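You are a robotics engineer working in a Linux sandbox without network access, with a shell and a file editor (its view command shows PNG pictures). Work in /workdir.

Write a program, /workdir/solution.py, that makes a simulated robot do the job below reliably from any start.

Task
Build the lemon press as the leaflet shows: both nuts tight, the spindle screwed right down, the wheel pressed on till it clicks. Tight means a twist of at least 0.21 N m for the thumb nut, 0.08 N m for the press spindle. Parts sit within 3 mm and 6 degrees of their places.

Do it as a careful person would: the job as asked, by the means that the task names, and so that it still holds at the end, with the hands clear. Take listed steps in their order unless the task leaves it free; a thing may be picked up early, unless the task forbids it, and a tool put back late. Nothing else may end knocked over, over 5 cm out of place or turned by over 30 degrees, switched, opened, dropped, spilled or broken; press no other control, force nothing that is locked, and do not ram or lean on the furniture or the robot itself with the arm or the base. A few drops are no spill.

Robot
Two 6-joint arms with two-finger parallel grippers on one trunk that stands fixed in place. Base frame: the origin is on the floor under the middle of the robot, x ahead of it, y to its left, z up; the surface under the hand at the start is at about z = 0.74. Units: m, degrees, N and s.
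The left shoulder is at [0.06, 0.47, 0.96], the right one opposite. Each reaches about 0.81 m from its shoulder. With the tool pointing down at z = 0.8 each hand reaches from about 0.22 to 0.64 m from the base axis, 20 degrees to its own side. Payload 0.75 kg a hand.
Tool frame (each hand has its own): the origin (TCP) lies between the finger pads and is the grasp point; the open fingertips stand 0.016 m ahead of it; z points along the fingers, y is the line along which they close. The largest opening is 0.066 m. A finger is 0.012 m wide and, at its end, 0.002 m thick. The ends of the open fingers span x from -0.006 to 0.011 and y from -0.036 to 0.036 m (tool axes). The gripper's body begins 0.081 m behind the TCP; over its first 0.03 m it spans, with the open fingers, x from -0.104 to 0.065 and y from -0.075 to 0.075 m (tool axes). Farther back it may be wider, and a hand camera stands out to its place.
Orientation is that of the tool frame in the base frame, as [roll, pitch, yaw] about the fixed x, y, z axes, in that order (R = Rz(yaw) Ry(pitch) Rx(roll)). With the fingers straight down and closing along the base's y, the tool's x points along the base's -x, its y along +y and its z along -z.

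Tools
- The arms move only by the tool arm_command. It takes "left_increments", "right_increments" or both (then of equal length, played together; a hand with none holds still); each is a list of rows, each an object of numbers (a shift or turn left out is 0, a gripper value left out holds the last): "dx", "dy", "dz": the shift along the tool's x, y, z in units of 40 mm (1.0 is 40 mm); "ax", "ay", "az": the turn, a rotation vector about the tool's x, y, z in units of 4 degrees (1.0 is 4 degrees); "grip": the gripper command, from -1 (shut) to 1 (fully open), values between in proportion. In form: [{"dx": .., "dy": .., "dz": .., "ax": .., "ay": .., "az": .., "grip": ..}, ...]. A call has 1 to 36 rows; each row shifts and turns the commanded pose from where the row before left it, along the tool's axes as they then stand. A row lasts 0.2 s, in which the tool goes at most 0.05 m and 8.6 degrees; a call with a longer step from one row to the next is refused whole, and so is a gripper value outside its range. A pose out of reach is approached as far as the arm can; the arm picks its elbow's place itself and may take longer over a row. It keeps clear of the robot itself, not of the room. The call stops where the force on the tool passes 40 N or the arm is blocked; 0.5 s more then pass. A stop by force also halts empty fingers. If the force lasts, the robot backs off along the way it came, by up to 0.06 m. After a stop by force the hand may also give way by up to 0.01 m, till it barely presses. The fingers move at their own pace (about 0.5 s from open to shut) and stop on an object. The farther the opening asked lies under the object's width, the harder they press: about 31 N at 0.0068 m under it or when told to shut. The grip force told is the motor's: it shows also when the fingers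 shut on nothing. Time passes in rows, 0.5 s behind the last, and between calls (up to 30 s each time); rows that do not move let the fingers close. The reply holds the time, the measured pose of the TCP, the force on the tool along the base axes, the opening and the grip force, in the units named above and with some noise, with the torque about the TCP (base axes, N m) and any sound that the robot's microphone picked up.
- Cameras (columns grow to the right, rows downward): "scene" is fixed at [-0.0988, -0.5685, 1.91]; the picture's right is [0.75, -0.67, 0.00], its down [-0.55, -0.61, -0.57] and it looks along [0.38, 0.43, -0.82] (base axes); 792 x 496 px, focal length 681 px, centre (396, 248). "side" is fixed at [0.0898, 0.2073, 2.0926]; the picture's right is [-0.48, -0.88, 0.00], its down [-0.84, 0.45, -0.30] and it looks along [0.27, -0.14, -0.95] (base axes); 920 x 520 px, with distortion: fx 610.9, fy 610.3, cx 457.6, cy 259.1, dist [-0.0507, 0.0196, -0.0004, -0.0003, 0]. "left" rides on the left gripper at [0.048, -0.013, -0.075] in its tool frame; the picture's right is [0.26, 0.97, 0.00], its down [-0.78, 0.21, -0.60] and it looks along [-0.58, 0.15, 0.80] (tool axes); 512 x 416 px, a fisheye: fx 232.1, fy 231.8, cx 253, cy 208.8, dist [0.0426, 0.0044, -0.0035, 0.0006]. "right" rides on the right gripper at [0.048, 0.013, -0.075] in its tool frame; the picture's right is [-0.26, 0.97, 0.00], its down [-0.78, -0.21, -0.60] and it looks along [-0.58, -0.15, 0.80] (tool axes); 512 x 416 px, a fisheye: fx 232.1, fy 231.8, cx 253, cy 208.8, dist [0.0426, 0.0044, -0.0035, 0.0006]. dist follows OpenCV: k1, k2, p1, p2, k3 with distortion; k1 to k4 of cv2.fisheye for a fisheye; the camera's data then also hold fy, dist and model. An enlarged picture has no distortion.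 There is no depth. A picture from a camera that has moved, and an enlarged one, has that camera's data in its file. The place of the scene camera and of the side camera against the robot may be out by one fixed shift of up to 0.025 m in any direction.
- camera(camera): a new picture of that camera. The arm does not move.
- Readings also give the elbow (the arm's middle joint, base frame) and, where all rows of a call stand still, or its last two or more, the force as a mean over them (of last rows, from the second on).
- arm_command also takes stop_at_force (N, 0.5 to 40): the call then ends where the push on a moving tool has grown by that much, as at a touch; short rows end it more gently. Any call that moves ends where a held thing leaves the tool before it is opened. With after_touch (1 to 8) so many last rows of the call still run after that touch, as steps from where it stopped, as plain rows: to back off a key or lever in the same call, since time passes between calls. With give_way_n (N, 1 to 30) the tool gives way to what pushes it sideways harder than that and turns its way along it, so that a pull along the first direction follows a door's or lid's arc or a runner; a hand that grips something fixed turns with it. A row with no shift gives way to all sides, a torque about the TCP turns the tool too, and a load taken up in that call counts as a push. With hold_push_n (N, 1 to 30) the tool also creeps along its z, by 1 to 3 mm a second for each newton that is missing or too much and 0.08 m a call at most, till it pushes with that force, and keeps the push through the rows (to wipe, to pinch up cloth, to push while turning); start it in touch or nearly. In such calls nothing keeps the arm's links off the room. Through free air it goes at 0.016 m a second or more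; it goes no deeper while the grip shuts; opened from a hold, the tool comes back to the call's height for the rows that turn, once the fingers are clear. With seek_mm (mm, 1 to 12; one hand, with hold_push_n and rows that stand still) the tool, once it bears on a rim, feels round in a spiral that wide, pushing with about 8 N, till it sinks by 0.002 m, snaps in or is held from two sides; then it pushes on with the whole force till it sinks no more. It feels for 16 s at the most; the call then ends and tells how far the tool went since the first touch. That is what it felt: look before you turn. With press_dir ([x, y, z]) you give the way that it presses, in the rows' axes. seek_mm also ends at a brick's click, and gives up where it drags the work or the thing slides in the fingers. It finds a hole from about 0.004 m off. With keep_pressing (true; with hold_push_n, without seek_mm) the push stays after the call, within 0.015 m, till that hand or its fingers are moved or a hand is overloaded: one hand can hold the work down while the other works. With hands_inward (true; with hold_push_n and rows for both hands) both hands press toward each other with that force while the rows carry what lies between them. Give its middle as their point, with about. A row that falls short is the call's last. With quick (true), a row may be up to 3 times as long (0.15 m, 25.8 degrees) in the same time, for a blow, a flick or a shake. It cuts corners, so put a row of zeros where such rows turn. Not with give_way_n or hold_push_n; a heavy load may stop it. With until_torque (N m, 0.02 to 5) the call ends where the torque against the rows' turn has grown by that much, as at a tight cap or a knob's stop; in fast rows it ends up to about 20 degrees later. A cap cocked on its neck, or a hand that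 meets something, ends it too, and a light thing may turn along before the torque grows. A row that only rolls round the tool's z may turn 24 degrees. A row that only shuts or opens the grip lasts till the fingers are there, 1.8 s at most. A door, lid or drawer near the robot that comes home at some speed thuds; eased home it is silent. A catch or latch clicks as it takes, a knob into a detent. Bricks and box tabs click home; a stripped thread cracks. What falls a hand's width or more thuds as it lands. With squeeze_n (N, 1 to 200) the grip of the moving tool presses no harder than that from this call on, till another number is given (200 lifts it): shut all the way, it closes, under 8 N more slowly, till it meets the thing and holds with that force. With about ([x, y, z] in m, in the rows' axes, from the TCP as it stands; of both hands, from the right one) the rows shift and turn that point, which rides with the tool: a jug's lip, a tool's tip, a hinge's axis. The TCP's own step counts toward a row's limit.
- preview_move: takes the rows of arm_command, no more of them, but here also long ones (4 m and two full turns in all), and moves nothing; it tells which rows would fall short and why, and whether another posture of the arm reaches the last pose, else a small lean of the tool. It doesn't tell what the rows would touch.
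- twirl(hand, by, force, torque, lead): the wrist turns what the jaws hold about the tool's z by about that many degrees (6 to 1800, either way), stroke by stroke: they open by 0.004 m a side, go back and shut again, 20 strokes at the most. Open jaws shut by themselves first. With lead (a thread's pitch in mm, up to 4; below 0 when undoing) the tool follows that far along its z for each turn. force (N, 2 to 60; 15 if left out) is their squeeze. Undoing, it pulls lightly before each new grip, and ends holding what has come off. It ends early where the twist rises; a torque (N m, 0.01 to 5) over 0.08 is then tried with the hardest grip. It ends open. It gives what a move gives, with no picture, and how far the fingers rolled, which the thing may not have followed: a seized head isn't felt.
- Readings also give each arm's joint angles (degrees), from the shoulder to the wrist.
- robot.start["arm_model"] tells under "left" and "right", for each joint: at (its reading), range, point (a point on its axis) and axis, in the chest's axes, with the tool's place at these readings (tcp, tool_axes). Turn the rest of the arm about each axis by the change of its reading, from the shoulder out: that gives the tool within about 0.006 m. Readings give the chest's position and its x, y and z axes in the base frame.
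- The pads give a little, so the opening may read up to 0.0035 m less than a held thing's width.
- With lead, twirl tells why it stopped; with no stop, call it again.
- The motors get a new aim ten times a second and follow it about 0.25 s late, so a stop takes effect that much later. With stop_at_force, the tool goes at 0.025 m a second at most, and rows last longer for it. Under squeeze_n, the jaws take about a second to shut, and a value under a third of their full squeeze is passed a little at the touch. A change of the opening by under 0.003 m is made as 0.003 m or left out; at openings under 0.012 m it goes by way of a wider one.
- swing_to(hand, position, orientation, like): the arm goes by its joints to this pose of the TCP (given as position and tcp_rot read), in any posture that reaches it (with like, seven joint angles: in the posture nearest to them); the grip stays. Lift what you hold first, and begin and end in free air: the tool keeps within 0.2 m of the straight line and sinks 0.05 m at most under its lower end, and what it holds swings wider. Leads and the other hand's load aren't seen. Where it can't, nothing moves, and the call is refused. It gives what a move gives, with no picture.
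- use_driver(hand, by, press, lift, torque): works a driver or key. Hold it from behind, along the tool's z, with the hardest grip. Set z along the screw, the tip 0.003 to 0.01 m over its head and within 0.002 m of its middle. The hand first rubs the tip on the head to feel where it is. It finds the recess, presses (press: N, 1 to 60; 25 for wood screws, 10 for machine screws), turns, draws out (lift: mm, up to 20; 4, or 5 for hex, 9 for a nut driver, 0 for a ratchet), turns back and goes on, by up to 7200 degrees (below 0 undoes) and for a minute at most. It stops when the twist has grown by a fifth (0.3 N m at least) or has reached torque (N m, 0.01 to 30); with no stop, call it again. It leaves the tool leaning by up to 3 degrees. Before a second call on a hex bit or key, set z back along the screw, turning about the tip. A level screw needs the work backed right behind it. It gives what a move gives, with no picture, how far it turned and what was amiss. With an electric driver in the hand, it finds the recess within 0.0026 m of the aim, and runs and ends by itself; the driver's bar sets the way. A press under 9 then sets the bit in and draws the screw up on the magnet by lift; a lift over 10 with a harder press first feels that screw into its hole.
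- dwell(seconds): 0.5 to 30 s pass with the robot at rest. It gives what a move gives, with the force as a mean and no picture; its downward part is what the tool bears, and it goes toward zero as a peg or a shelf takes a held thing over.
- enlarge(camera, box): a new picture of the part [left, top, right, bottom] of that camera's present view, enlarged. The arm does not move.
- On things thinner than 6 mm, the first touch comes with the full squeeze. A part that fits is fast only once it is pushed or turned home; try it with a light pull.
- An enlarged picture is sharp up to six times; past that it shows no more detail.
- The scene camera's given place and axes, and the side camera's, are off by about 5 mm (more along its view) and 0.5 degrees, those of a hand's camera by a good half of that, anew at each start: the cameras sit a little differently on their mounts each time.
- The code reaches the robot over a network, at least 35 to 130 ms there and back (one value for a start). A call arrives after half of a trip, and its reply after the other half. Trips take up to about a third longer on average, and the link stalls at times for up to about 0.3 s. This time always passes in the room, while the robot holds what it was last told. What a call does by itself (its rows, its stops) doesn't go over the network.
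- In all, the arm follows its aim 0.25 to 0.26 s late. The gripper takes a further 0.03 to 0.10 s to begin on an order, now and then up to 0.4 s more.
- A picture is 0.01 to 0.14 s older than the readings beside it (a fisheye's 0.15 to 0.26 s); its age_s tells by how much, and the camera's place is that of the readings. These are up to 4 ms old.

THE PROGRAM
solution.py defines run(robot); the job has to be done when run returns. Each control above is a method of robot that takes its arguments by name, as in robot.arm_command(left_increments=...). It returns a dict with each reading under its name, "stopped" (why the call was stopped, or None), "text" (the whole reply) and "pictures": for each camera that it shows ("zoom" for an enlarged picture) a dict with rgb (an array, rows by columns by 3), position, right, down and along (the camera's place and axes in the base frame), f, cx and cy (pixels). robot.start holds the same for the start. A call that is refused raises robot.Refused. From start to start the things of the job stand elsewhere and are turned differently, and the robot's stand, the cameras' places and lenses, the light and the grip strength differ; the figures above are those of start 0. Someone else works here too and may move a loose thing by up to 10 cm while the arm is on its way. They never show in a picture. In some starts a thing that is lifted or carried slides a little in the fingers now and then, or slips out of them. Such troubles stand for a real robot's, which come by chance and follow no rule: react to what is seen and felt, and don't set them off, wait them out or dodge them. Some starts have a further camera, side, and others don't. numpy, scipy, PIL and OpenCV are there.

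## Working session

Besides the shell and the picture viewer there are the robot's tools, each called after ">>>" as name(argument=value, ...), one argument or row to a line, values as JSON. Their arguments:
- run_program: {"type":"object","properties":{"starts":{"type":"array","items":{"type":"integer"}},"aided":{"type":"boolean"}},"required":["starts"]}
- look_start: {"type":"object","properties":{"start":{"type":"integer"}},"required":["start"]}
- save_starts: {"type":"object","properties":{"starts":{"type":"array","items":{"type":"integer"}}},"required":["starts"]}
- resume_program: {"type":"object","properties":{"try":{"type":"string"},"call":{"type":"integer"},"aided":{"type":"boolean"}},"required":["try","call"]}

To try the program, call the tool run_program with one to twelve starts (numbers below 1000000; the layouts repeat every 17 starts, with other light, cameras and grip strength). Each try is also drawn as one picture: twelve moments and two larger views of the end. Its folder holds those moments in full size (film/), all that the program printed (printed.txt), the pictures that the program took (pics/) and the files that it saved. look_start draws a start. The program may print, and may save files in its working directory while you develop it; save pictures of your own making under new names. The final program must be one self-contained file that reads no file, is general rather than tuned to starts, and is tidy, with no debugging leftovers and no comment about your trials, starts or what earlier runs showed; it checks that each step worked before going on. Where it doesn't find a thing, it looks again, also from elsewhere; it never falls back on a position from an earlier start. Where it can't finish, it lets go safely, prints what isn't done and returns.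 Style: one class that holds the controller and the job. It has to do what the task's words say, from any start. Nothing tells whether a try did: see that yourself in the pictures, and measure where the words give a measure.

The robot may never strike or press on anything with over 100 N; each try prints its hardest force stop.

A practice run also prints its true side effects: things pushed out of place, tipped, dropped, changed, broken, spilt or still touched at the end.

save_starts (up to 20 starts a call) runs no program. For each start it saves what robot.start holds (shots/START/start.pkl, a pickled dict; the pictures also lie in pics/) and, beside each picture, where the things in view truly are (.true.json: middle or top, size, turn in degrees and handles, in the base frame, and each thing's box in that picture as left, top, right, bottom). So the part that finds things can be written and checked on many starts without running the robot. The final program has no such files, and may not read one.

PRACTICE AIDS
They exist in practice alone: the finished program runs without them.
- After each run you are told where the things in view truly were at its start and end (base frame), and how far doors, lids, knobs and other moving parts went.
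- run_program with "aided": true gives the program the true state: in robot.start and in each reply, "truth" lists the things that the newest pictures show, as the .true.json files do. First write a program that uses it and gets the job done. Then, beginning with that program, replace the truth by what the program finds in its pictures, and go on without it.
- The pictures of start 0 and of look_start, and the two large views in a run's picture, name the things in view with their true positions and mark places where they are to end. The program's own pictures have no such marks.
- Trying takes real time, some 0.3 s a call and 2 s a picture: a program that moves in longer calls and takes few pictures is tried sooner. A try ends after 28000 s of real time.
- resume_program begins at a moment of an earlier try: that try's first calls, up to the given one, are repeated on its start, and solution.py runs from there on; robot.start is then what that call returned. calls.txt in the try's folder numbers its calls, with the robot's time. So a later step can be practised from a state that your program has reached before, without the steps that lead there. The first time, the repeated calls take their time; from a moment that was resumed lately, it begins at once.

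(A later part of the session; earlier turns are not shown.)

```bash
cd /workdir && cat src/30_belief.py src/40_vision.py
```

```text
# ---------------------------------------------------------------------------------------------- the controller

CAMERA_MOUNT = {"left": pose_of([48.2, -12.8, -74.7, -31.15, -24.0, 72.45]),
                "right": pose_of([48.2, 12.8, -74.7, -25.7, -33.35, 100.8])}
OFFSET_SPREAD = np.array([1.8, 0.8, 0.8, 4.0, 2.5, 2.5])
PLAY = np.array([0.06, 0.08, 0.08, 0.1, 0.12, 0.12])
JOINT_SCATTER = np.array([0.06, 0.14, 0.15, 0.06, 0.09, 0.08])
STIFFNESS = np.array([4.0, 4.5, 4.4, 0.9, 3.0, 0.18])
FLAT = np.array([1, 1, 0, 0, 0, 1])
SLIPS = [0.5, 0.1, 0.5, 0.6, 0.8, 0.4], [1.5, 0.3, 1.5, 1.8, 2.4, 1.2], [4, 0.3, 8, 1.5, 4, 1], [3, 0.5, 3, 4, 12, 3]
SEAT_DOUBTS = [0.7, 0.7, 2, 1.5, 1.5, 1], [3, 3, 6, 5, 5, 5]
BOTH = ("left", "right")
AWAY = shift(z=-5000)
PLATFORM = np.array([(x, y, z) for y in range(-620, 621, 10) for x, z in ((185, 800), (185, 820), (185, 840), (160, 840), (130, 840))], float)
STAND_OFF, RISE, HOVER, RELEASE, STROKE = 40.0, 20.0, 22.0, 5.0, 290.0
LIGHT_GRIP, HARD_GRIP = 13, 200
PECKS = [(0, 0), (0, 0), (1.2, 0), (-0.6, 1), (-0.6, -1), (-2, 0), (1, 1.7), (1, -1.7)]
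# Rounds of places (x, y, z, tilt, twist) from which the right hand looks at its half of the table; the left mirrors them.
STATIONS = [[(375, -370, 1000, 0, 0), (455, -420, 945, -12, 0), (455, -335, 945, 0, -60), (385, -225, 950, -15, -30),
             (450, -220, 945, 24, 0), (345, -90, 980, 0, 0), (480, -80, 945, 15, 90)],
            [(400, -500, 950, 10, 0), (470, -300, 950, 28, 0), (420, -280, 940, 0, 30), (310, -400, 960, -4, 0),
             (385, -170, 940, -15, 0), (455, -115, 940, 0, -60)]]


class PressBuilder:
    class Trouble(Exception):
        """A step did not work out."""

    def __init__(self, robot):
        self.robot = robot
        self.covariance = np.zeros((0, 0))
        self.bodies = []
        self.clutter = PLATFORM
        self.shapes = {"base": base_shape(), "pan": pan_shape(), "rack": rack_shape(), "stave": stave_shape(),
                       "hoop": hoop_shape(), "ram": ram_shape(), "stand": stand_shape(), "tube": tube_shape(),
                       "beam": beam_shape(), "nut": nut_shape(), "spindle": spindle_shape(), "wheel": wheel_shape()}
        self.arms = {side: self.add_arm(side) for side in BOTH}
        (self.base, self.rack, self.pan, self.stand, self.beam, self.wheel, self.hoop, self.ram, self.spindle, *self.nuts) = (
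            self.add_body(kind, None, AWAY, np.zeros(6)) for kind in "base rack pan stand beam wheel hoop ram spindle nut nut".split())
        self.staves = [self.add_body("stave", self.rack, slot, [0.6, 0.6, 0.2, 0.3, 0.3, 2]) for slot in RACK_SLOTS]
        self.tubes = [self.add_body("tube", self.stand, slot, [0.6, 0.6, 0.4, 0.3, 0.3, 0]) for slot in STAND_SLOTS]
        self.lost = None
        self.note(robot.start)

    # ------------------------------------------------------------------------------------------------- belief

    def add_states(self, spread):
        first, count = len(self.covariance), len(spread)
        self.covariance = np.pad(self.covariance, (0, count))
        self.covariance[first:, first:] = np.diag(np.square(spread))
        return slice(first, first + count)

    def add_body(self, kind, parent, pose, spread, shape=None):
        """Adds a thing whose pose is given against its parent: another body, an arm, or None for the room."""
        body = Record(kind=kind, shape=shape or self.shapes.get(kind), parent=parent, pose=pose, rise=RISE, last_seen=None,
                      places=[(parent, pose)] if kind in ("stave", "tube") else [], states=self.add_states(spread))
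        self.bodies.append(body)
        return body

    def add_arm(self, side):
        """An arm's foot and camera sit a little off, and its joints differ from their readings by offsets and play."""
        arm = Record(kind="arm", side=side, errors=np.zeros(12), joints=np.zeros(6), opening=WIDEST, held=None,
                     grasp=None, view=None, parked=False,
                     aim=None, aim_known=False, heading=np.zeros(6), trim=np.zeros((2, 6)), table_colour=None,
                     states=self.add_states(np.r_[OFFSET_SPREAD, PLAY]))
        arm.parent = self.add_body("foot", None, shift(*SHOULDER[side]), [4, 4, 3, 0.4, 0.4, 0])
        arm.camera = self.add_body("camera", arm, CAMERA_MOUNT[side], [2.5, 2.5, 2.5, 0.6, 0.6, 0.6])
        arm.palm = self.add_body("palm", arm, np.eye(4), np.zeros(6), palm_shape(-1 if side == "left" else 1))
        arm.fingers = [self.add_body("finger", arm, np.eye(4), np.zeros(6), finger_shape(sign)) for sign in (-1, 1)]
        return arm

    @staticmethod
    def misplacement(arm):
        """The motion that takes an arm from where it is meant to stand to where it stands."""
        return arm.parent.pose @ shift(*-SHOULDER[arm.side])

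    def pose_for(self, arm, joints):
        """Where the tool truly is when the joints read so."""
        return self.misplacement(arm) @ tool_pose(arm.side, joints + arm.errors[:6] + arm.errors[6:])

    def joints_for(self, arm, pose):
        """What the joints read when the tool truly is there; None if it is out of reach."""
        joints = solve_joints(arm.side, invert(self.misplacement(arm)) @ pose)
        return None if joints is None else joints - arm.errors[:6] - arm.errors[6:]

    def where(self, body):
        """The believed pose in the base frame; for an arm that of its tool."""
        if body is None:
            return np.eye(4)
        return self.pose_for(body, body.joints) if body.kind == "arm" else self.where(body.parent) @ body.pose

    def is_missing(self, body):
        return self.where(body)[2, 3] < 0

    def sensitivity(self, body):
        """The body's twist in the base frame for a unit of each state."""
        matrix = np.zeros((6, len(self.covariance)))
        while body is not None:
            if body.kind == "arm":
                twists = joint_twists(body.side, body.joints + body.errors[:6])
                matrix[:, body.states] = np.tile(adjoint(self.misplacement(body)) @ twists, 2)
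            else:
                matrix[:, body.states] = adjoint(self.where(body))
            body = body.parent
        return matrix

    def relative_sensitivity(self, body, other):
        """The same for the body's motion against another, in the body's own axes."""
        return adjoint(invert(self.where(body))) @ (self.sensitivity(body) - self.sensitivity(other))

    def correct(self, change):
        for arm in self.arms.values():
            arm.errors = arm.errors + change[arm.states]
        for body in self.bodies:
            if change[body.states].any():
                body.pose = body.pose @ pose_of(change[body.states])

    def put(self, body, parent, pose, spread, kept=np.zeros(6)):
        """Gives a body a new parent and pose. Kept and spread, both in the parent's axes, tell which of its
        former errors stay with it and how large the new ones are."""
        axes = np.kron(np.eye(2), pose[:3, :3])
        former = self.relative_sensitivity(body, parent)
        change = np.eye(len(self.covariance))
        change[body.states] = axes.T @ np.diag(kept) @ axes @ former
        self.covariance = change @ self.covariance @ change.T
        body.parent, body.pose = parent, pose
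        self.loosen(body, spread)

    def loosen(self, body, spread):
        """Adds doubt about a body's pose, in its parent's axes; a load turns about the fingertips."""
        pivot = shift(3, 0, 8) if body.parent is not None and body.parent.kind == "arm" else shift(*body.pose[:3, 3])
        axes = adjoint(invert(body.pose) @ pivot)
        axes[5] *= body.kind not in ROUND
        self.covariance[body.states, body.states] += axes @ np.diag(np.square(spread)) @ axes.T

    def note(self, reply):
        """Takes over the readings of a reply."""
        self.latest = Record(stances=[], heard=str(reply.get("heard", "")))
        for side, arm in self.arms.items():
            pose = shift(*np.multiply(reply[side + "_position"], 1000))
            pose[:3, :3] = Rotation.from_euler("xyz", reply[side + "_tcp_rot"], degrees=True).as_matrix()
            joints = solve_joints(side, pose)
            if joints is None:
                joints = np.delete(reply[side + "_joint angles"], 2)
            if arm.aim is None or reply.get("stopped"):
                arm.aim, arm.aim_known = joints, False
            arm.opening, arm.grip_force = reply[side + "_grip_width"] * 1000, reply[side + "_grip_force"]
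            self.latest.stances.append((joints, arm.opening))
        self.revisit(self.latest)
        return reply

    def set_joints(self, arm, joints):
        """What is known of the joints' play fades as they move."""
        kept = np.full(6, np.exp(-np.abs(joints - arm.joints).max() / 15))
        play = np.arange(6, 12) + arm.states.start
        arm.joints = joints
        arm.errors[6:] *= kept
        self.covariance[play] *= kept[:, None]
        self.covariance[:, play] *= kept
        self.covariance[play, play] += (1 - kept ** 2) * PLAY ** 2

    # ------------------------------------------------------------------------------------------------- vision

    def make_view(self, picture, camera):
        image = cv2.GaussianBlur(picture["rgb"].astype(np.float32), (0, 0), 0.7)
        return Record(picture=picture, camera=camera, image=image, slopes={}, colours={}, stances=self.latest.stances)

    def revisit(self, moment):
        """Poses the arms, in the belief, as they stood at a view or a reply."""
        for arm, (joints, opening) in zip(self.arms.values(), moment.stances):
            self.set_joints(arm, joints)
            for sign, finger in zip((-1, 1), arm.fingers):
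                finger.pose = shift(y=sign * opening / 2)

    @staticmethod
    def project(picture, points):
        """Pixels for points given in the camera's axes."""
        flat = points[..., :2]
        if picture.get("model") == "fisheye":
            angle = np.arctan2(length(flat), points[..., 2])
            flat = unit(flat) * (angle * np.polyval([*picture["dist"][::-1], 1], angle ** 2))[..., None]
        else:
            flat = flat / np.maximum(points[..., 2:], 1e-6)
        return flat * [picture["f"], picture.get("fy", picture["f"])] + [picture["cx"], picture["cy"]]

    @staticmethod
    def in_frame(picture, pixels):
        height, width = picture["rgb"].shape[:2]
        inside = np.all((pixels > 4) & (pixels < [width - 5, height - 5]), axis=-1)
        if picture.get("model") == "fisheye":
            inside &= length(pixels - [picture["cx"], picture["cy"]]) < 0.49 * width
        return inside

    @staticmethod
    def blocked(planes, points, eye, margin):
        """Which points cannot be seen from the eye, for solids that are grown by the margin."""
        normals, size = planes[..., :3].reshape(-1, 3).T, (len(points), *planes.shape[:2])
        room = (margin - planes[..., 3].ravel() - points @ normals).reshape(size)
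        rate = ((eye - points) @ normals).reshape(size)
        cross = room / np.where(rate == 0, 1e-9, rate)
        return np.any(np.where(rate < 0, cross, 0).max(axis=2) < np.where(rate >= 0, cross, 1).min(axis=2), axis=1)

    def screens(self, camera, body):
        """The shapes that may stand between a camera and a body, as (shape, pose, margin)."""
        eye, middle = self.where(camera)[:3, 3], place_points(self.where(body), body.shape.middle)
        found = []
        for other in self.bodies:
            if other.shape is None or other is body or (other.kind == "palm" and other.parent is camera.parent):
                continue
            pose = self.where(other)
            centre = place_points(pose, other.shape.middle)
            share = np.clip((centre - eye) @ (middle - eye) / length(middle - eye) ** 2, 0, 1)
            if length(eye + share * (middle - eye) - centre) < other.shape.radius + share * body.shape.radius:
                found.append((other.shape, pose, 1.0 if other.kind in ("finger", "palm") else -0.3))
        return found

    def visible(self, view, shape, pose, points, screens):
        """Which points of a shape show in the view, with the shape at a pose in the camera's axes."""
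        seen = self.in_frame(view.picture, self.project(view.picture, place_points(pose, points)))
        camera = self.where(view.camera)
        for other, other_pose, margin in [(shape, camera @ pose, -0.35)] + screens:
            to_other = invert(other_pose) @ camera
            seen[seen] = ~self.blocked(other.planes, place_points(to_other @ pose, points[seen]), to_other[:3, 3], margin)
        return seen

    def edges(self, view, shape, pose, screens):
        """The points and tangents of the shape's edges and outlines that show in the view."""
        eye = invert(pose)[:3, 3]
        points, tangents = [shape.points], [shape.tangents]
        toward = eye[:2] - shape.cylinders[:, :2]
        spread = np.arccos(np.minimum(shape.cylinders[:, 3] / length(toward), 1))
        for sign in (-1, 1):
            angle = np.arctan2(toward[:, 1], toward[:, 0]) + sign * spread
            points.append(shape.cylinders[:, :3] + shape.cylinders[:, 3:] * np.c_[np.cos(angle), np.sin(angle), 0 * angle])
            tangents.append(np.tile(UP, (len(angle), 1)))
        points, tangents = np.vstack(points), np.vstack(tangents)
        keep = length(np.cross(unit(points - eye), tangents)) > 0.15
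        keep[keep] = self.visible(view, shape, pose, points[keep], screens)
        return points[keep], tangents[keep]

    def pixel_flow(self, view, pose, points):
        """The points' pixels, and how these move for a unit of each twist of the shape."""
        pixels = self.project(view.picture, place_points(pose, points))
        moved = [self.project(view.picture, place_points(pose @ pose_of(step), points)) for step in 0.01 * np.eye(6)]
        return pixels, (np.stack(moved, axis=2) - pixels[..., None]) / 0.01

    def pixel_normals(self, view, pose, points, tangents):
        along = unit(self.project(view.picture, place_points(pose, points + 0.02 * tangents))
                     - self.project(view.picture, place_points(pose, points)))
        return along[:, ::-1] * [-1, 1]

    @staticmethod
    def slopes(view, blur):
        """The strength of the picture's edges across eight directions, less what all directions share, in hundredths."""
        if blur not in view.slopes:
            image = np.log(cv2.GaussianBlur(view.image, (0, 0), 0.6 * blur) + 25)
            across, down = cv2.Sobel(image, -1, 1, 0) / 8, cv2.Sobel(image, -1, 0, 1) / 8
            maps = np.stack([length(across * float(np.cos(a)) + down * float(np.sin(a))) for a in np.arange(8) * np.pi / 8])
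            maps = maps / (maps.max(axis=0) + 0.06 / blur)
            view.slopes[blur] = np.rint(100 * (maps - maps.mean(axis=0))).astype(np.int8)
        return view.slopes[blur]

    def search_edges(self, view, pose, points, tangents, root):
        """Searches the likely poses (pose + root @ offset) on ever finer grids for the best overlap of edges."""
        pick = np.linspace(0, len(points) - 1, min(len(points), 160)).astype(int)
        points, tangents = points[pick], tangents[pick]
        height, width = view.image.shape[:2]
        offset, reach = np.zeros(6), None
        while True:
            here = pose @ pose_of(root @ offset)
            pixels, flow = self.pixel_flow(view, here, points)
            normals = self.pixel_normals(view, here, points, tangents)
            if reach is None:
                _, spread, axes = np.linalg.svd((flow @ root).reshape(-1, 6) / np.sqrt(len(points)), full_matrices=False)
                reach = 3 * spread
            if reach.max() < 4:
                return offset
            step = next(s for s in (2, 3, 4, 6, 8, 12, 16, 24, 32, 64) if np.prod(2 * (reach // s) + 1) < 30000 or s == 64)
            ticks = [np.arange(-(r // step), r // step + 1) * step / max(s, 1e-9) for r, s in zip(reach, spread)]
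            trials = np.stack(np.meshgrid(*ticks), axis=-1).reshape(-1, 6) @ axes
            direction = np.round(np.arctan2(normals[:, 1], normals[:, 0]) * 8 / np.pi).astype(int) % 8
            scores = []
            for batch in np.array_split(trials, len(trials) // 1000 + 1):
                moved = (batch @ (flow @ root).reshape(-1, 6).T + pixels.ravel() + 0.5).astype(np.int32)
                rows, columns = moved[:, 1::2].clip(0, height - 1), moved[:, ::2].clip(0, width - 1)
                scores.append(self.slopes(view, step)[direction, rows, columns].mean(axis=1))
            offset = offset + trials[np.argmax(np.concatenate(scores) - 0.4 * np.sum((offset + trials) ** 2, axis=1))]
            reach = np.minimum(reach, 1.5 * step if step > 2 else 0)

    @staticmethod
    def match_edges(view, pixels, normals, spread):
        """For each point, the distance along its normal to the likeliest edge, and that edge's strength."""
        reach = int(2 * spread) + 2
        ticks = np.arange(-reach - 1, reach + 2)
        profile = 0
        for aside in (-1.5, 0, 1.5):
            at = (pixels + aside * normals[:, ::-1] * [1, -1])[:, None] + ticks[:, None] * normals[:, None]
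            profile += cv2.remap(view.image, at.astype(np.float32), None, cv2.INTER_LINEAR, borderMode=cv2.BORDER_REPLICATE)
        slope = length((profile[:, 2:] - profile[:, :-2]) / (profile.mean(axis=1, keepdims=True) + 75)) / 2
        before, here, after = slope[:, :-2], slope[:, 1:-1], slope[:, 2:]
        score = ((here >= before) & (here > after)) * np.minimum(here, 0.2) * np.exp(-0.5 * (ticks[2:-2] / spread) ** 2)
        rows, best = np.arange(len(pixels)), score.argmax(axis=1)
        before, here, after = before[rows, best], here[rows, best], after[rows, best]
        fraction = np.clip(0.5 * (before - after) / np.minimum(before - 2 * here + after, -1e-9), -0.5, 0.5)
        return ticks[2:-2][best] + fraction, np.clip((here - 0.012) / 0.04, 0, 1) * (score[rows, best] > 0)

    def fit(self, view, body):
        """Fits a body's edges to a view, within what the belief allows; None if too little of it shows."""
        start = invert(self.where(view.camera)) @ self.where(body)
        screens = self.screens(view.camera, body)
        points, tangents = self.edges(view, body.shape, start, screens)
        if len(points) < 15:
            return None
        matrix = self.relative_sensitivity(body, view.camera)
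        matrix[5] *= body.kind not in ROUND
        floor = np.square(np.r_[[0.12] * 3, [0.15 / body.shape.radius / RADIAN] * 3])
        root = np.linalg.cholesky(matrix @ self.covariance @ matrix.T + np.diag(floor))
        offset = self.search_edges(view, start, points, tangents, root)
        for spread in (3.0, 2.0, 1.5, 1.2):
            pose = start @ pose_of(root @ offset)
            if spread > 1.8:
                points, tangents = self.edges(view, body.shape, pose, screens)
                if len(points) < 15:
                    return None
            pixels, flow = self.pixel_flow(view, pose, points)
            normals = self.pixel_normals(view, pose, points, tangents)
            distance, strength = self.match_edges(view, pixels, normals, spread)
            flow = np.einsum("ni,nij->nj", normals, flow)
            noise = np.hypot(0.35, 0.25 * length(flow[:, :3]))
            flow, step = flow @ root, np.zeros(6)
            for tolerance in np.geomspace(spread, 0.5 * spread, 4):
                miss = (distance - flow @ step) / np.maximum(tolerance, 1.5 * noise)
                weight = strength / (1 + miss ** 2) ** 2 / noise ** 2 * min(0.4, 60 / len(points))
                information = flow.T @ (flow * weight[:, None]) + np.eye(6)
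                step = np.linalg.solve(information, flow.T @ (weight * distance) - offset)
            offset = offset + step
        agreeing = (np.abs(distance - flow @ step) < 2 * noise) & (strength > 0.1)
        return Record(pose=start @ pose_of(root @ offset), offset=offset, information=information,
                      gain=np.linalg.solve(root, matrix @ self.covariance).T, share=agreeing.mean(), count=len(points))

    def observe(self, view, body):
        """Updates the belief from a body's edges in a view. Gives the share of them that it saw, or 0 for too few."""
        for _ in range(3):
            fit = self.fit(view, body)
            if fit is None or fit.share < 0.4 or length(fit.offset) > 7:
                return 0.0
            before = self.where(view.camera), self.where(body)
            self.correct(fit.gain @ fit.offset)
            if np.abs(twist_between(invert(before[0]) @ before[1], fit.pose)).max() < 4:
                break
        self.covariance -= fit.gain @ (np.eye(6) - np.linalg.inv(fit.information)) @ fit.gain.T
        return fit.share
```

```bash
cd /workdir && cat src/45_find.py src/50_motion.py
```

```text
    # ------------------------------------------------------------------------------------------------ finding

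    @staticmethod
    def colour_map(view, colour):
        """How likely each pixel has a colour. Dark pixels, those of the robot, tell nothing."""
        if not view.colours:
            image = np.log(view.image + 8)
            features = np.dstack([image[..., 0] - image[..., 1], image[..., 2] - image[..., 1], image[..., 1]])
            arm = view.camera.parent
            lit = features[image[..., 1] > 4]
            if arm.table_colour is None:
                blueness = lit[:, 1] - np.abs(lit[:, 0] + 0.15)
                arm.table_colour = np.median(lit[blueness > np.percentile(blueness, 85)], axis=0)
            alike = lit[length((lit - arm.table_colour) / [0.06, 0.06, 0.8]) < 1]
            if len(alike) > 8000:
                arm.table_colour = np.median(alike, axis=0)
            features -= arm.table_colour
            match = {name: sum(np.exp(-0.5 * np.sum(np.square((features - mean) / spread), axis=2))
                               for mean, spread in np.float32(looks)) for name, looks in COLOURS.items()}
            shares = {name: value / (value + 0.06 + (name != "table") * match["table"]) for name, value in match.items()}
            shares["dark"] = np.clip((arm.table_colour[2] - 1.0 - image.max(axis=2)) / 0.25, 0, 1)
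            view.colours = {name: np.uint8(255 * share + 0.5) for name, share in shares.items()}
        return view.colours[colour] / np.float32(255)

    def members(self, body):
        """The body and all that it carries."""
        return [body] + [member for other in self.bodies if other.parent is body for member in self.members(other)]

    def skin_of(self, body, pose):
        """Points, normals and colours of the skin of a body and all that it carries, with the body at a pose."""
        move = pose @ invert(self.where(body))
        parts = [(member.shape, move @ self.where(member)) for member in self.members(body)]
        return (np.vstack([place_points(at, shape.skin) for shape, at in parts]),
                np.vstack([shape.normals @ at[:3, :3].T for shape, at in parts]),
                np.concatenate([shape.colours for shape, _ in parts]))

    def template(self, body, resting):
        """Some points of a resting body and of the table around it, as (point, colour, weight)."""
        points, normals, colours = self.skin_of(body, resting)
        picks = np.flatnonzero(normals[:, 2] > -0.3)
        picks = picks[spread_out(points[picks] * [1, 1, 0.5], 70)]
        plan = np.zeros((160, 160), np.uint8)
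        plan[tuple(np.round(points[:, :2].T / 2).astype(int) + 80)] = 1
        distance = cv2.distanceTransform(1 - cv2.morphologyEx(plan, cv2.MORPH_CLOSE, np.ones((3, 3))), cv2.DIST_L2, 5)
        halo = at_height(2.0 * (np.argwhere(np.abs(distance - 3.2) < 0.5) - 80), 0)
        halo = halo[spread_out(halo, 50)]
        return ([(points[k], colours[k], 1 / len(picks)) for k in picks]
                + [(point, "table", 1 / len(halo)) for point in halo])

    def colour_fit(self, view, colour, palette=(), covered=0):
        """How well a colour fits each pixel that no other thing covers, and what a pixel counts that cannot be seen.
        As a thing hides parts of itself, the other colours of its palette fit nearly as well."""
        dark, unseen = self.colour_map(view, "dark"), 0.55 if colour == "table" else 0.25
        fits = np.max([self.colour_map(view, colour)] + [0.8 * self.colour_map(view, other) for other in palette
                                                         if "table" not in (colour, other)], axis=0)
        return np.maximum(fits * (1 - covered) * (1 - dark), unseen * np.maximum(dark, covered)), unseen

    def layer(self, view, grid, fits, unseen):
        """The fit of a colour at each point of a grid in the room."""
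        pixels = self.project(view.picture, place_points(invert(self.where(view.camera)), grid)).astype(np.float32)
        return cv2.remap(fits, pixels, None, cv2.INTER_LINEAR, borderValue=unseen)

    def candidates(self, view, body, restings):
        """The resting poses at which the body's colours fit a view best, as (score, pose, view)."""
        self.revisit(view)
        camera, cell, found = self.where(view.camera), 3.0, []
        height = camera[2, 3] - TABLE
        centre = camera[:2, 3] + 0.6 * height * camera[:2, 2]
        size, pad = 2 * int((60 + 0.7 * height) / cell) + 1, int((length(body.shape.corners).max() + 25) / cell)
        ticks = (np.arange(size + 2 * pad) - size // 2 - pad) * cell
        grid = np.stack(np.meshgrid(centre[0] + ticks, centre[1] + ticks, [TABLE], indexing="ij"), axis=-1)[:, :, 0]
        table = cv2.morphologyEx(np.uint8(self.layer(view, grid, *self.colour_fit(view, "table")) > 0.6), cv2.MORPH_OPEN, np.ones((5, 5)))
        if table.any():
            cv2.fillConvexPoly(table, cv2.convexHull(cv2.findNonZero(table)), 1)
        on_top = cv2.distanceTransform(table, cv2.DIST_L2, 3)[pad:-pad, pad:-pad] * cell > 0.5 * body.shape.half[:2].min()
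        covered = self.silhouette(view, [other for other in self.bodies if other.kind in RESTINGS and self.root_of(other) is not body])
        for resting, period in restings:
            points, colours, weights = zip(*self.template(body, resting))
            keys = [(colour, 5 * round(point[2] / 5)) for point, colour in zip(points, colours)]
            fits = {colour: self.colour_fit(view, colour, set(colours), covered) for colour in set(colours)}
            layers = {(colour, z): self.layer(view, grid + z * UP, *fits[colour]) for colour, z in set(keys)}
            for yaw in np.linspace(0, period, 4 * int(period * RADIAN * body.shape.radius / 28) or 1, endpoint=False):
                within, around = np.zeros((2, size, size), np.float32)
                cells = np.round(turned(np.array(points)[:, :2], yaw) / cell).astype(int) + pad
                for (i, j), key, weight in zip(cells, keys, weights):
                    total = around if key[0] == "table" else within
                    total += weight * layers[key][i:i + size, j:j + size]
                score = np.sqrt(within * around)
                for i, j in np.argwhere(on_top & (score > 0.52) & (score == cv2.dilate(score, np.ones((9, 9))))):
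                    found.append((score[i, j], on_table(*grid[i + pad, j + pad, :2], yaw) @ resting, view))
        return found

    def silhouette(self, view, bodies):
        """The pixels of a view that these bodies cover."""
        covered, to_camera = np.zeros(view.image.shape[:2], np.uint8), invert(self.where(view.camera))
        for body in bodies:
            pose = to_camera @ self.where(body)
            for corners in (place_points(pose, corners) for corners, _ in body.shape.solids if length(pose[:3, 3]) < 1000):
                if unit(corners)[:, 2].min() > -0.2:
                    cv2.fillConvexPoly(covered, cv2.convexHull(np.int32(self.project(view.picture, corners) + 0.5)), 1)
        return covered

    def resemblance(self, view, bodies):
        """How much of a body shows in a view, how far that has its colours, and how far its outline ends them."""
        to_camera = invert(self.where(view.camera))
        colours = {name: self.colour_map(view, name) for name in {"dark", "table"}.union(*(body.shape.colours for body in bodies))}
        outline = self.silhouette(view, bodies)
        shown, matching = [], []
        for member in bodies:
            shape, pose = member.shape, to_camera @ self.where(member)
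            facing = np.sum(unit(invert(pose)[:3, 3] - shape.skin) * shape.normals, axis=1) > 0.25
            picks = np.flatnonzero(facing)[::max(1, facing.sum() // 150)]
            own = [screen for screen in self.screens(view.camera, member) if screen[2] < 0]
            pixels = self.project(view.picture, place_points(pose, shape.skin[picks]))
            column, row = np.int32(pixels + 0.5).clip(0, np.subtract(outline.shape[::-1], 1)).T
            lit = self.in_frame(view.picture, pixels) & (colours["dark"][row, column] < 0.5)
            seen = lit & self.visible(view, shape, pose, shape.skin[picks], own)
            shown += list(lit)
            matching += [(colours[name][r, c], 0.4 if name == "steel" else 1.0)
                         for name, r, c in zip(shape.colours[picks][seen], row[seen], column[seen])]
        distance = cv2.distanceTransform(1 - outline, cv2.DIST_L2, 3)
        halo = (distance > 2) & (distance < 5) & (colours["dark"] < 0.5)
        if len(matching) < 10 or halo.sum() < 10:
            return 0.0, 0.0, 0.0
        fits, weights = np.transpose(matching)
        return np.mean(shown), np.average(fits, weights=weights), colours["table"][halo].mean()

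    def remember(self):
        """A function that takes the belief back to what it is now."""
        covariance, errors = self.covariance.copy(), [(arm.joints, arm.errors.copy()) for arm in self.arms.values()]
        places = [(body.parent, body.pose) for body in self.bodies]

        def recall():
            self.covariance = covariance.copy()
            for arm, (joints, values) in zip(self.arms.values(), errors):
                arm.joints, arm.errors = joints, values.copy()
            for body, place in zip(self.bodies, places):
                body.parent, body.pose = place
        return recall

    def evidence(self, view, body):
        """Updates the belief from a view that may show the body. Positive if it does, negative if it should and does not."""
        self.revisit(view)
        distance = length(self.where(body)[:3, 3] - self.where(view.camera)[:3, 3])
        if distance > 450 + body.shape.radius:
            return 0.0
        shown, *at_first = self.resemblance(view, self.members(body))
        if shown < 0.5:
            return 0.0
        recall = self.remember()
        share = self.observe(view, body)
        shown, matching, outline = self.resemblance(view, self.members(body))
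        score = min(share + matching + outline - 1.9, 4 * (matching - 0.5))
        if score <= 0 or not share:
            recall()
            score = np.clip(sum(at_first) - 1.55, -0.3, 0)
        return score * shown ** 2 * 350 / max(distance, 200)

    def find(self, body, views, restings):
        """Searches views for a body that rests on the table. True if it was found; the belief then holds it."""
        others = cKDTree(self.obstacles(body, *self.arms.values())[len(self.clutter):])
        guesses = []
        for guess in sorted((guess for view in views for guess in self.candidates(view, body, restings)), key=lambda guess: -guess[0]):
            if len(guesses) == 11 or (guesses and guess[0] < guesses[0][0] - 0.22):
                break
            moves = [length(place_points(guess[1] - other[1], body.shape.corners)) for other in guesses]
            if (all(move.max() > 12 + 0.3 * body.shape.radius for move in moves) and sum(move.min() < 25 for move in moves) < 3
                    and np.mean(others.query(place_points(guess[1], body.shape.skin[::9]))[0] < 8) < 0.25):
                guesses.append(guess)
        recall = best = self.remember()
        best_score = 0.15
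        for _, pose, first in guesses:
            self.revisit(first)
            self.put(body, first.camera, invert(self.where(first.camera)) @ pose, np.zeros(6))
            self.put(body, None, pose, FLAT * [6, 6, 0, 0, 0, 220 / body.shape.radius], kept=FLAT)
            score = self.evidence(first, body)
            if score > -0.15:
                score += sum(self.evidence(view, body) for view in views if view is not first)
            if score > best_score:
                best, best_score = self.remember(), score
            recall()
        best()
        if best is not recall and body is self.pan:
            self.find_spout(views)
        self.revisit(self.latest)
        return best is not recall

    def find_spout(self, views):
        """The pan looks much the same from all four sides; its spout tells which way it stands."""
        spout, scores = self.pan.shape.skin[self.pan.shape.skin[:, 1] < -75], np.zeros(4)
        quarters = [self.pan.pose @ turn("z", angle) for angle in range(0, 360, 90)]
        for view in views:
            self.revisit(view)
            grid = np.array([place_points(pose, spout) for pose in quarters])
            scores += self.layer(view, grid, *self.colour_fit(view, "cream")).mean(axis=1)
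        self.put(self.pan, None, quarters[scores.argmax()], FLAT * 0.5, kept=FLAT)

    # ------------------------------------------------------------------------------------------------- motion

    @staticmethod
    def leads(arm, joints):
        """How far the aim has to lead each joint to overcome friction and weight: moving down, and moving up."""
        links = link_poses(arm.side, joints)
        lever = np.mean([length((links[k][:3, 3] - SHOULDER[arm.side])[:2]) for k in (3, 6)])
        elbow = (links[2][:2, 3] - SHOULDER[arm.side][:2]) @ links[0][:2, 0]
        down = [-0.14, -0.95 - 0.0018 * elbow - 0.0022 * lever, -0.72, -0.1, -0.22, -0.14]
        return np.array([down, [0.14, -0.3, -0.03, 0.1, 0.26, 0.14]]) + arm.trim

    def aims_along(self, arm, path):
        """The aims that make the joints follow a path of joint readings, one for each row."""
        aims, aim, last = [], arm.aim, arm.joints
        for joints in path:
            moving = np.abs(joints - last) > 0.04
            arm.heading = np.where(moving, np.sign(joints - last), arm.heading)
            down, up = self.leads(arm, joints)
            lead = np.where(arm.heading > 0, up, down)
            if not aims and abs((last + lead - aim)[1]) > 0.8 and moving[1]:
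                aims.append(np.where(moving, last + 0.85 * lead + 0.15 * (aim - last), aim))
            aim, last = np.where(moving, joints + lead, aim), np.where(moving, joints, last)
            aims.append(aim)
        return aims

    @staticmethod
    def rows_to(arm, aim):
        """The rows of arm_command that take the arm's aim to other joint angles."""
        for count in itertools.count(1):
            poses = [tool_pose(arm.side, joints) for joints in np.linspace(arm.aim, aim, count + 1)]
            steps = np.array([twist_between(*pair) for pair in zip(poses, poses[1:])])
            if length(steps[:, :3]).max() < 49 and length(steps[:, 3:]).max() < 8.5:
                arm.aim = aim
                return [dict(zip(("dx", "dy", "dz", "ax", "ay", "az"), (step / [40, 40, 40, 4, 4, 4]).tolist()))
                        for step in steps]

    def command(self, control, **arguments):
        """Calls one of the robot's controls and takes over its readings."""
        try:
            return self.note(control(**arguments))
        except self.robot.Refused as refusal:
            for arm in self.arms.values():
                arm.aim, arm.aim_known = arm.joints, False
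            raise self.Trouble(f"a move was refused: {refusal}") from refusal

    def play(self, moves, opening=None, **options):
        """Moves arms through their aims, given as (arm, aims), and raises Trouble if the robot stops the call."""
        rows = {arm.side: [row for aim in aims for row in self.rows_to(arm, aim)] for arm, aims in moves}
        count = max(map(len, rows.values()))
        for side_rows in rows.values():
            side_rows += [{"dx": 0.0}] * (count - len(side_rows))
            if opening is not None:
                side_rows[0] = dict(side_rows[0], grip=float(np.clip(2 * opening / WIDEST - 1, -1, 1)))
        for first in range(0, count, 36):
            reply = self.command(self.robot.arm_command, **options,
                                 **{side + "_increments": side_rows[first:first + 36] for side, side_rows in rows.items()})
            if reply["stopped"]:
                raise self.Trouble(f"the arm was stopped: {reply['stopped']}")
            if "out of reach" in reply["text"] or "leant on" in reply["text"]:
                for arm, _ in moves:
                    arm.aim, arm.aim_known = arm.joints, False
                raise self.Trouble("the arm could not go where it was sent")
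        return reply

    def follow(self, arm, path, opening=None, rest=0, **options):
        aims = self.aims_along(arm, path)
        return self.play([(arm, aims + aims[-1:] * rest)], opening, **options)

    def set_grip(self, arm, opening, **options):
        return self.play([(arm, [arm.aim])], opening, **options)

    @staticmethod
    def sweep(side, start, end, speed=38.0):
        """Joint angles for each row of a smooth move; the speed is the most millimetres in a row."""
        samples = [tool_pose(side, joints) for joints in np.linspace(start, end, 5)]
        steps = np.array([twist_between(*pair) for pair in zip(samples, samples[1:])])
        count = int(4 * max(length(steps[:, :3]).max() / speed, length(steps[:, 3:]).max() / 7.5)) + 2
        pace = np.minimum(np.minimum(np.arange(count) + 1, count - np.arange(count)), 2.0)
        return list(start + np.outer(np.cumsum(pace) / pace.sum(), end - start))

    def line(self, arm, start, end, speed):
        """Joint readings for each row of a straight move of the tool."""
        step = twist_between(start, end)
        count = int(max(length(step[:3]) / speed, length(step[3:]) / 4)) + 1
        path = [self.joints_for(arm, start @ pose_of(step * (k + 1) / count)) for k in range(count)]
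        if any(joints is None for joints in path):
            raise self.Trouble("a pose is out of reach")
        return path

    def learn_friction(self, arm, before):
        """After a free move: adapts the leads to how far the joints that moved have stayed behind their aims."""
        moved = arm.joints - before
        for joint in np.flatnonzero((np.abs(moved) > 0.25) & (np.sign(moved) == arm.heading)):
            way = int(moved[joint] > 0)
            miss = (arm.aim - arm.joints - self.leads(arm, arm.joints)[way])[joint]
            arm.trim[way, joint] += 0.15 * np.clip(miss, -0.4, 0.4)

    def settle(self, arm, goal, tolerance=0.7, spot=(0, 0, 0), lever=0.0, height=0.35):
        """Corrects the tool's pose at a spot in its axes, by those joints that gain more than their friction spoils.
        The lever tells how far from the spot a turn about the vertical matters, and height how much the height does."""
        weights = np.array([1, 1, height, 0.5, 0.5, max(0.3, lever * RADIAN)])
        for _ in range(4):
            here, before = self.where(arm) @ shift(*spot), arm.joints
            miss = weights * (np.kron(np.eye(2), here[:3, :3]) @ twist_between(here, goal @ shift(*spot)))
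            effects = weights[:, None] * (adjoint(shift(*-here[:3, 3])) @ joint_twists(arm.side, before + arm.errors[:6]))
            options = []
            for used in itertools.product((0, 1), repeat=6):
                change = np.linalg.lstsq(effects * used, miss, rcond=1e-4)[0] * used
                scatter = JOINT_SCATTER * used * np.where(np.sign(change) == arm.heading, 1, 1.7)
                options.append((length(np.r_[miss - effects @ change, scatter * length(effects.T)]), change))
            change = min(options, key=lambda option: option[0])[1]
            if length(miss) < tolerance or not change.any():
                return
            down, up = self.leads(arm, before)
            aim = np.where((change != 0) & (np.sign(change) != arm.heading), before + np.where(change > 0, up, down), arm.aim) + change
            arm.heading = np.where(change, np.sign(change), arm.heading)
            self.play([(arm, np.linspace(arm.aim, aim, 4)[1:])])
            self.learn_friction(arm, before)

    def roll(self, arm, degrees, pace=23.0, rest=0, **options):
        """Turns the wrist alone, clockwise as the tool looks; the pace is the most degrees in a row."""
        count = int(abs(degrees) / pace) + 1
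        rows = [{"az": degrees / count / 4}] * count + [{"az": 0.0}] * rest
        arm.aim = arm.aim + np.eye(6)[5] * degrees * JOINT_SIGNS[arm.side]
        return self.command(self.robot.arm_command, **options, **{arm.side + "_increments": rows})

    def push(self, arm, point, force):
        """Presses straight down at a point, by leading each joint as far as its friction and softness ask."""
        torques = -force * (adjoint(shift(*-point)) @ joint_twists(arm.side, arm.joints))[2] / RADIAN / 1000
        down, up = self.leads(arm, arm.joints)
        aim = arm.joints + (up + down) / 2 + np.clip(torques, -1, 1) * (up - down) / 2 + torques / STIFFNESS
        return self.play([(arm, np.linspace(arm.aim, aim, 5)[1:])])

    def slide(self, arm, goal, speed=12.0, **options):
        """Moves the tool straight to a pose."""
        return self.follow(arm, self.line(arm, self.where(arm), goal, speed), **options)

    def renew_aim(self, arm):
        """In free air: tells the robot outright an aim that holds the arm still, after a call that has left it unknown."""
        if not arm.aim_known:
            arm.aim, arm.aim_known, arm.heading = arm.joints + self.leads(arm, arm.joints).mean(axis=0), True, np.zeros(6)
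            pose = tool_pose(arm.side, arm.aim)
            self.command(self.robot.swing_to, hand=arm.side, position=(pose[:3, 3] / 1000).tolist(), like=np.insert(arm.aim, 2, 0).tolist(),
                         orientation=Rotation.from_matrix(pose[:3, :3]).as_euler("xyz", True).tolist())
            if not arm.aim_known:
                raise self.Trouble("the arm is not free to move")
```

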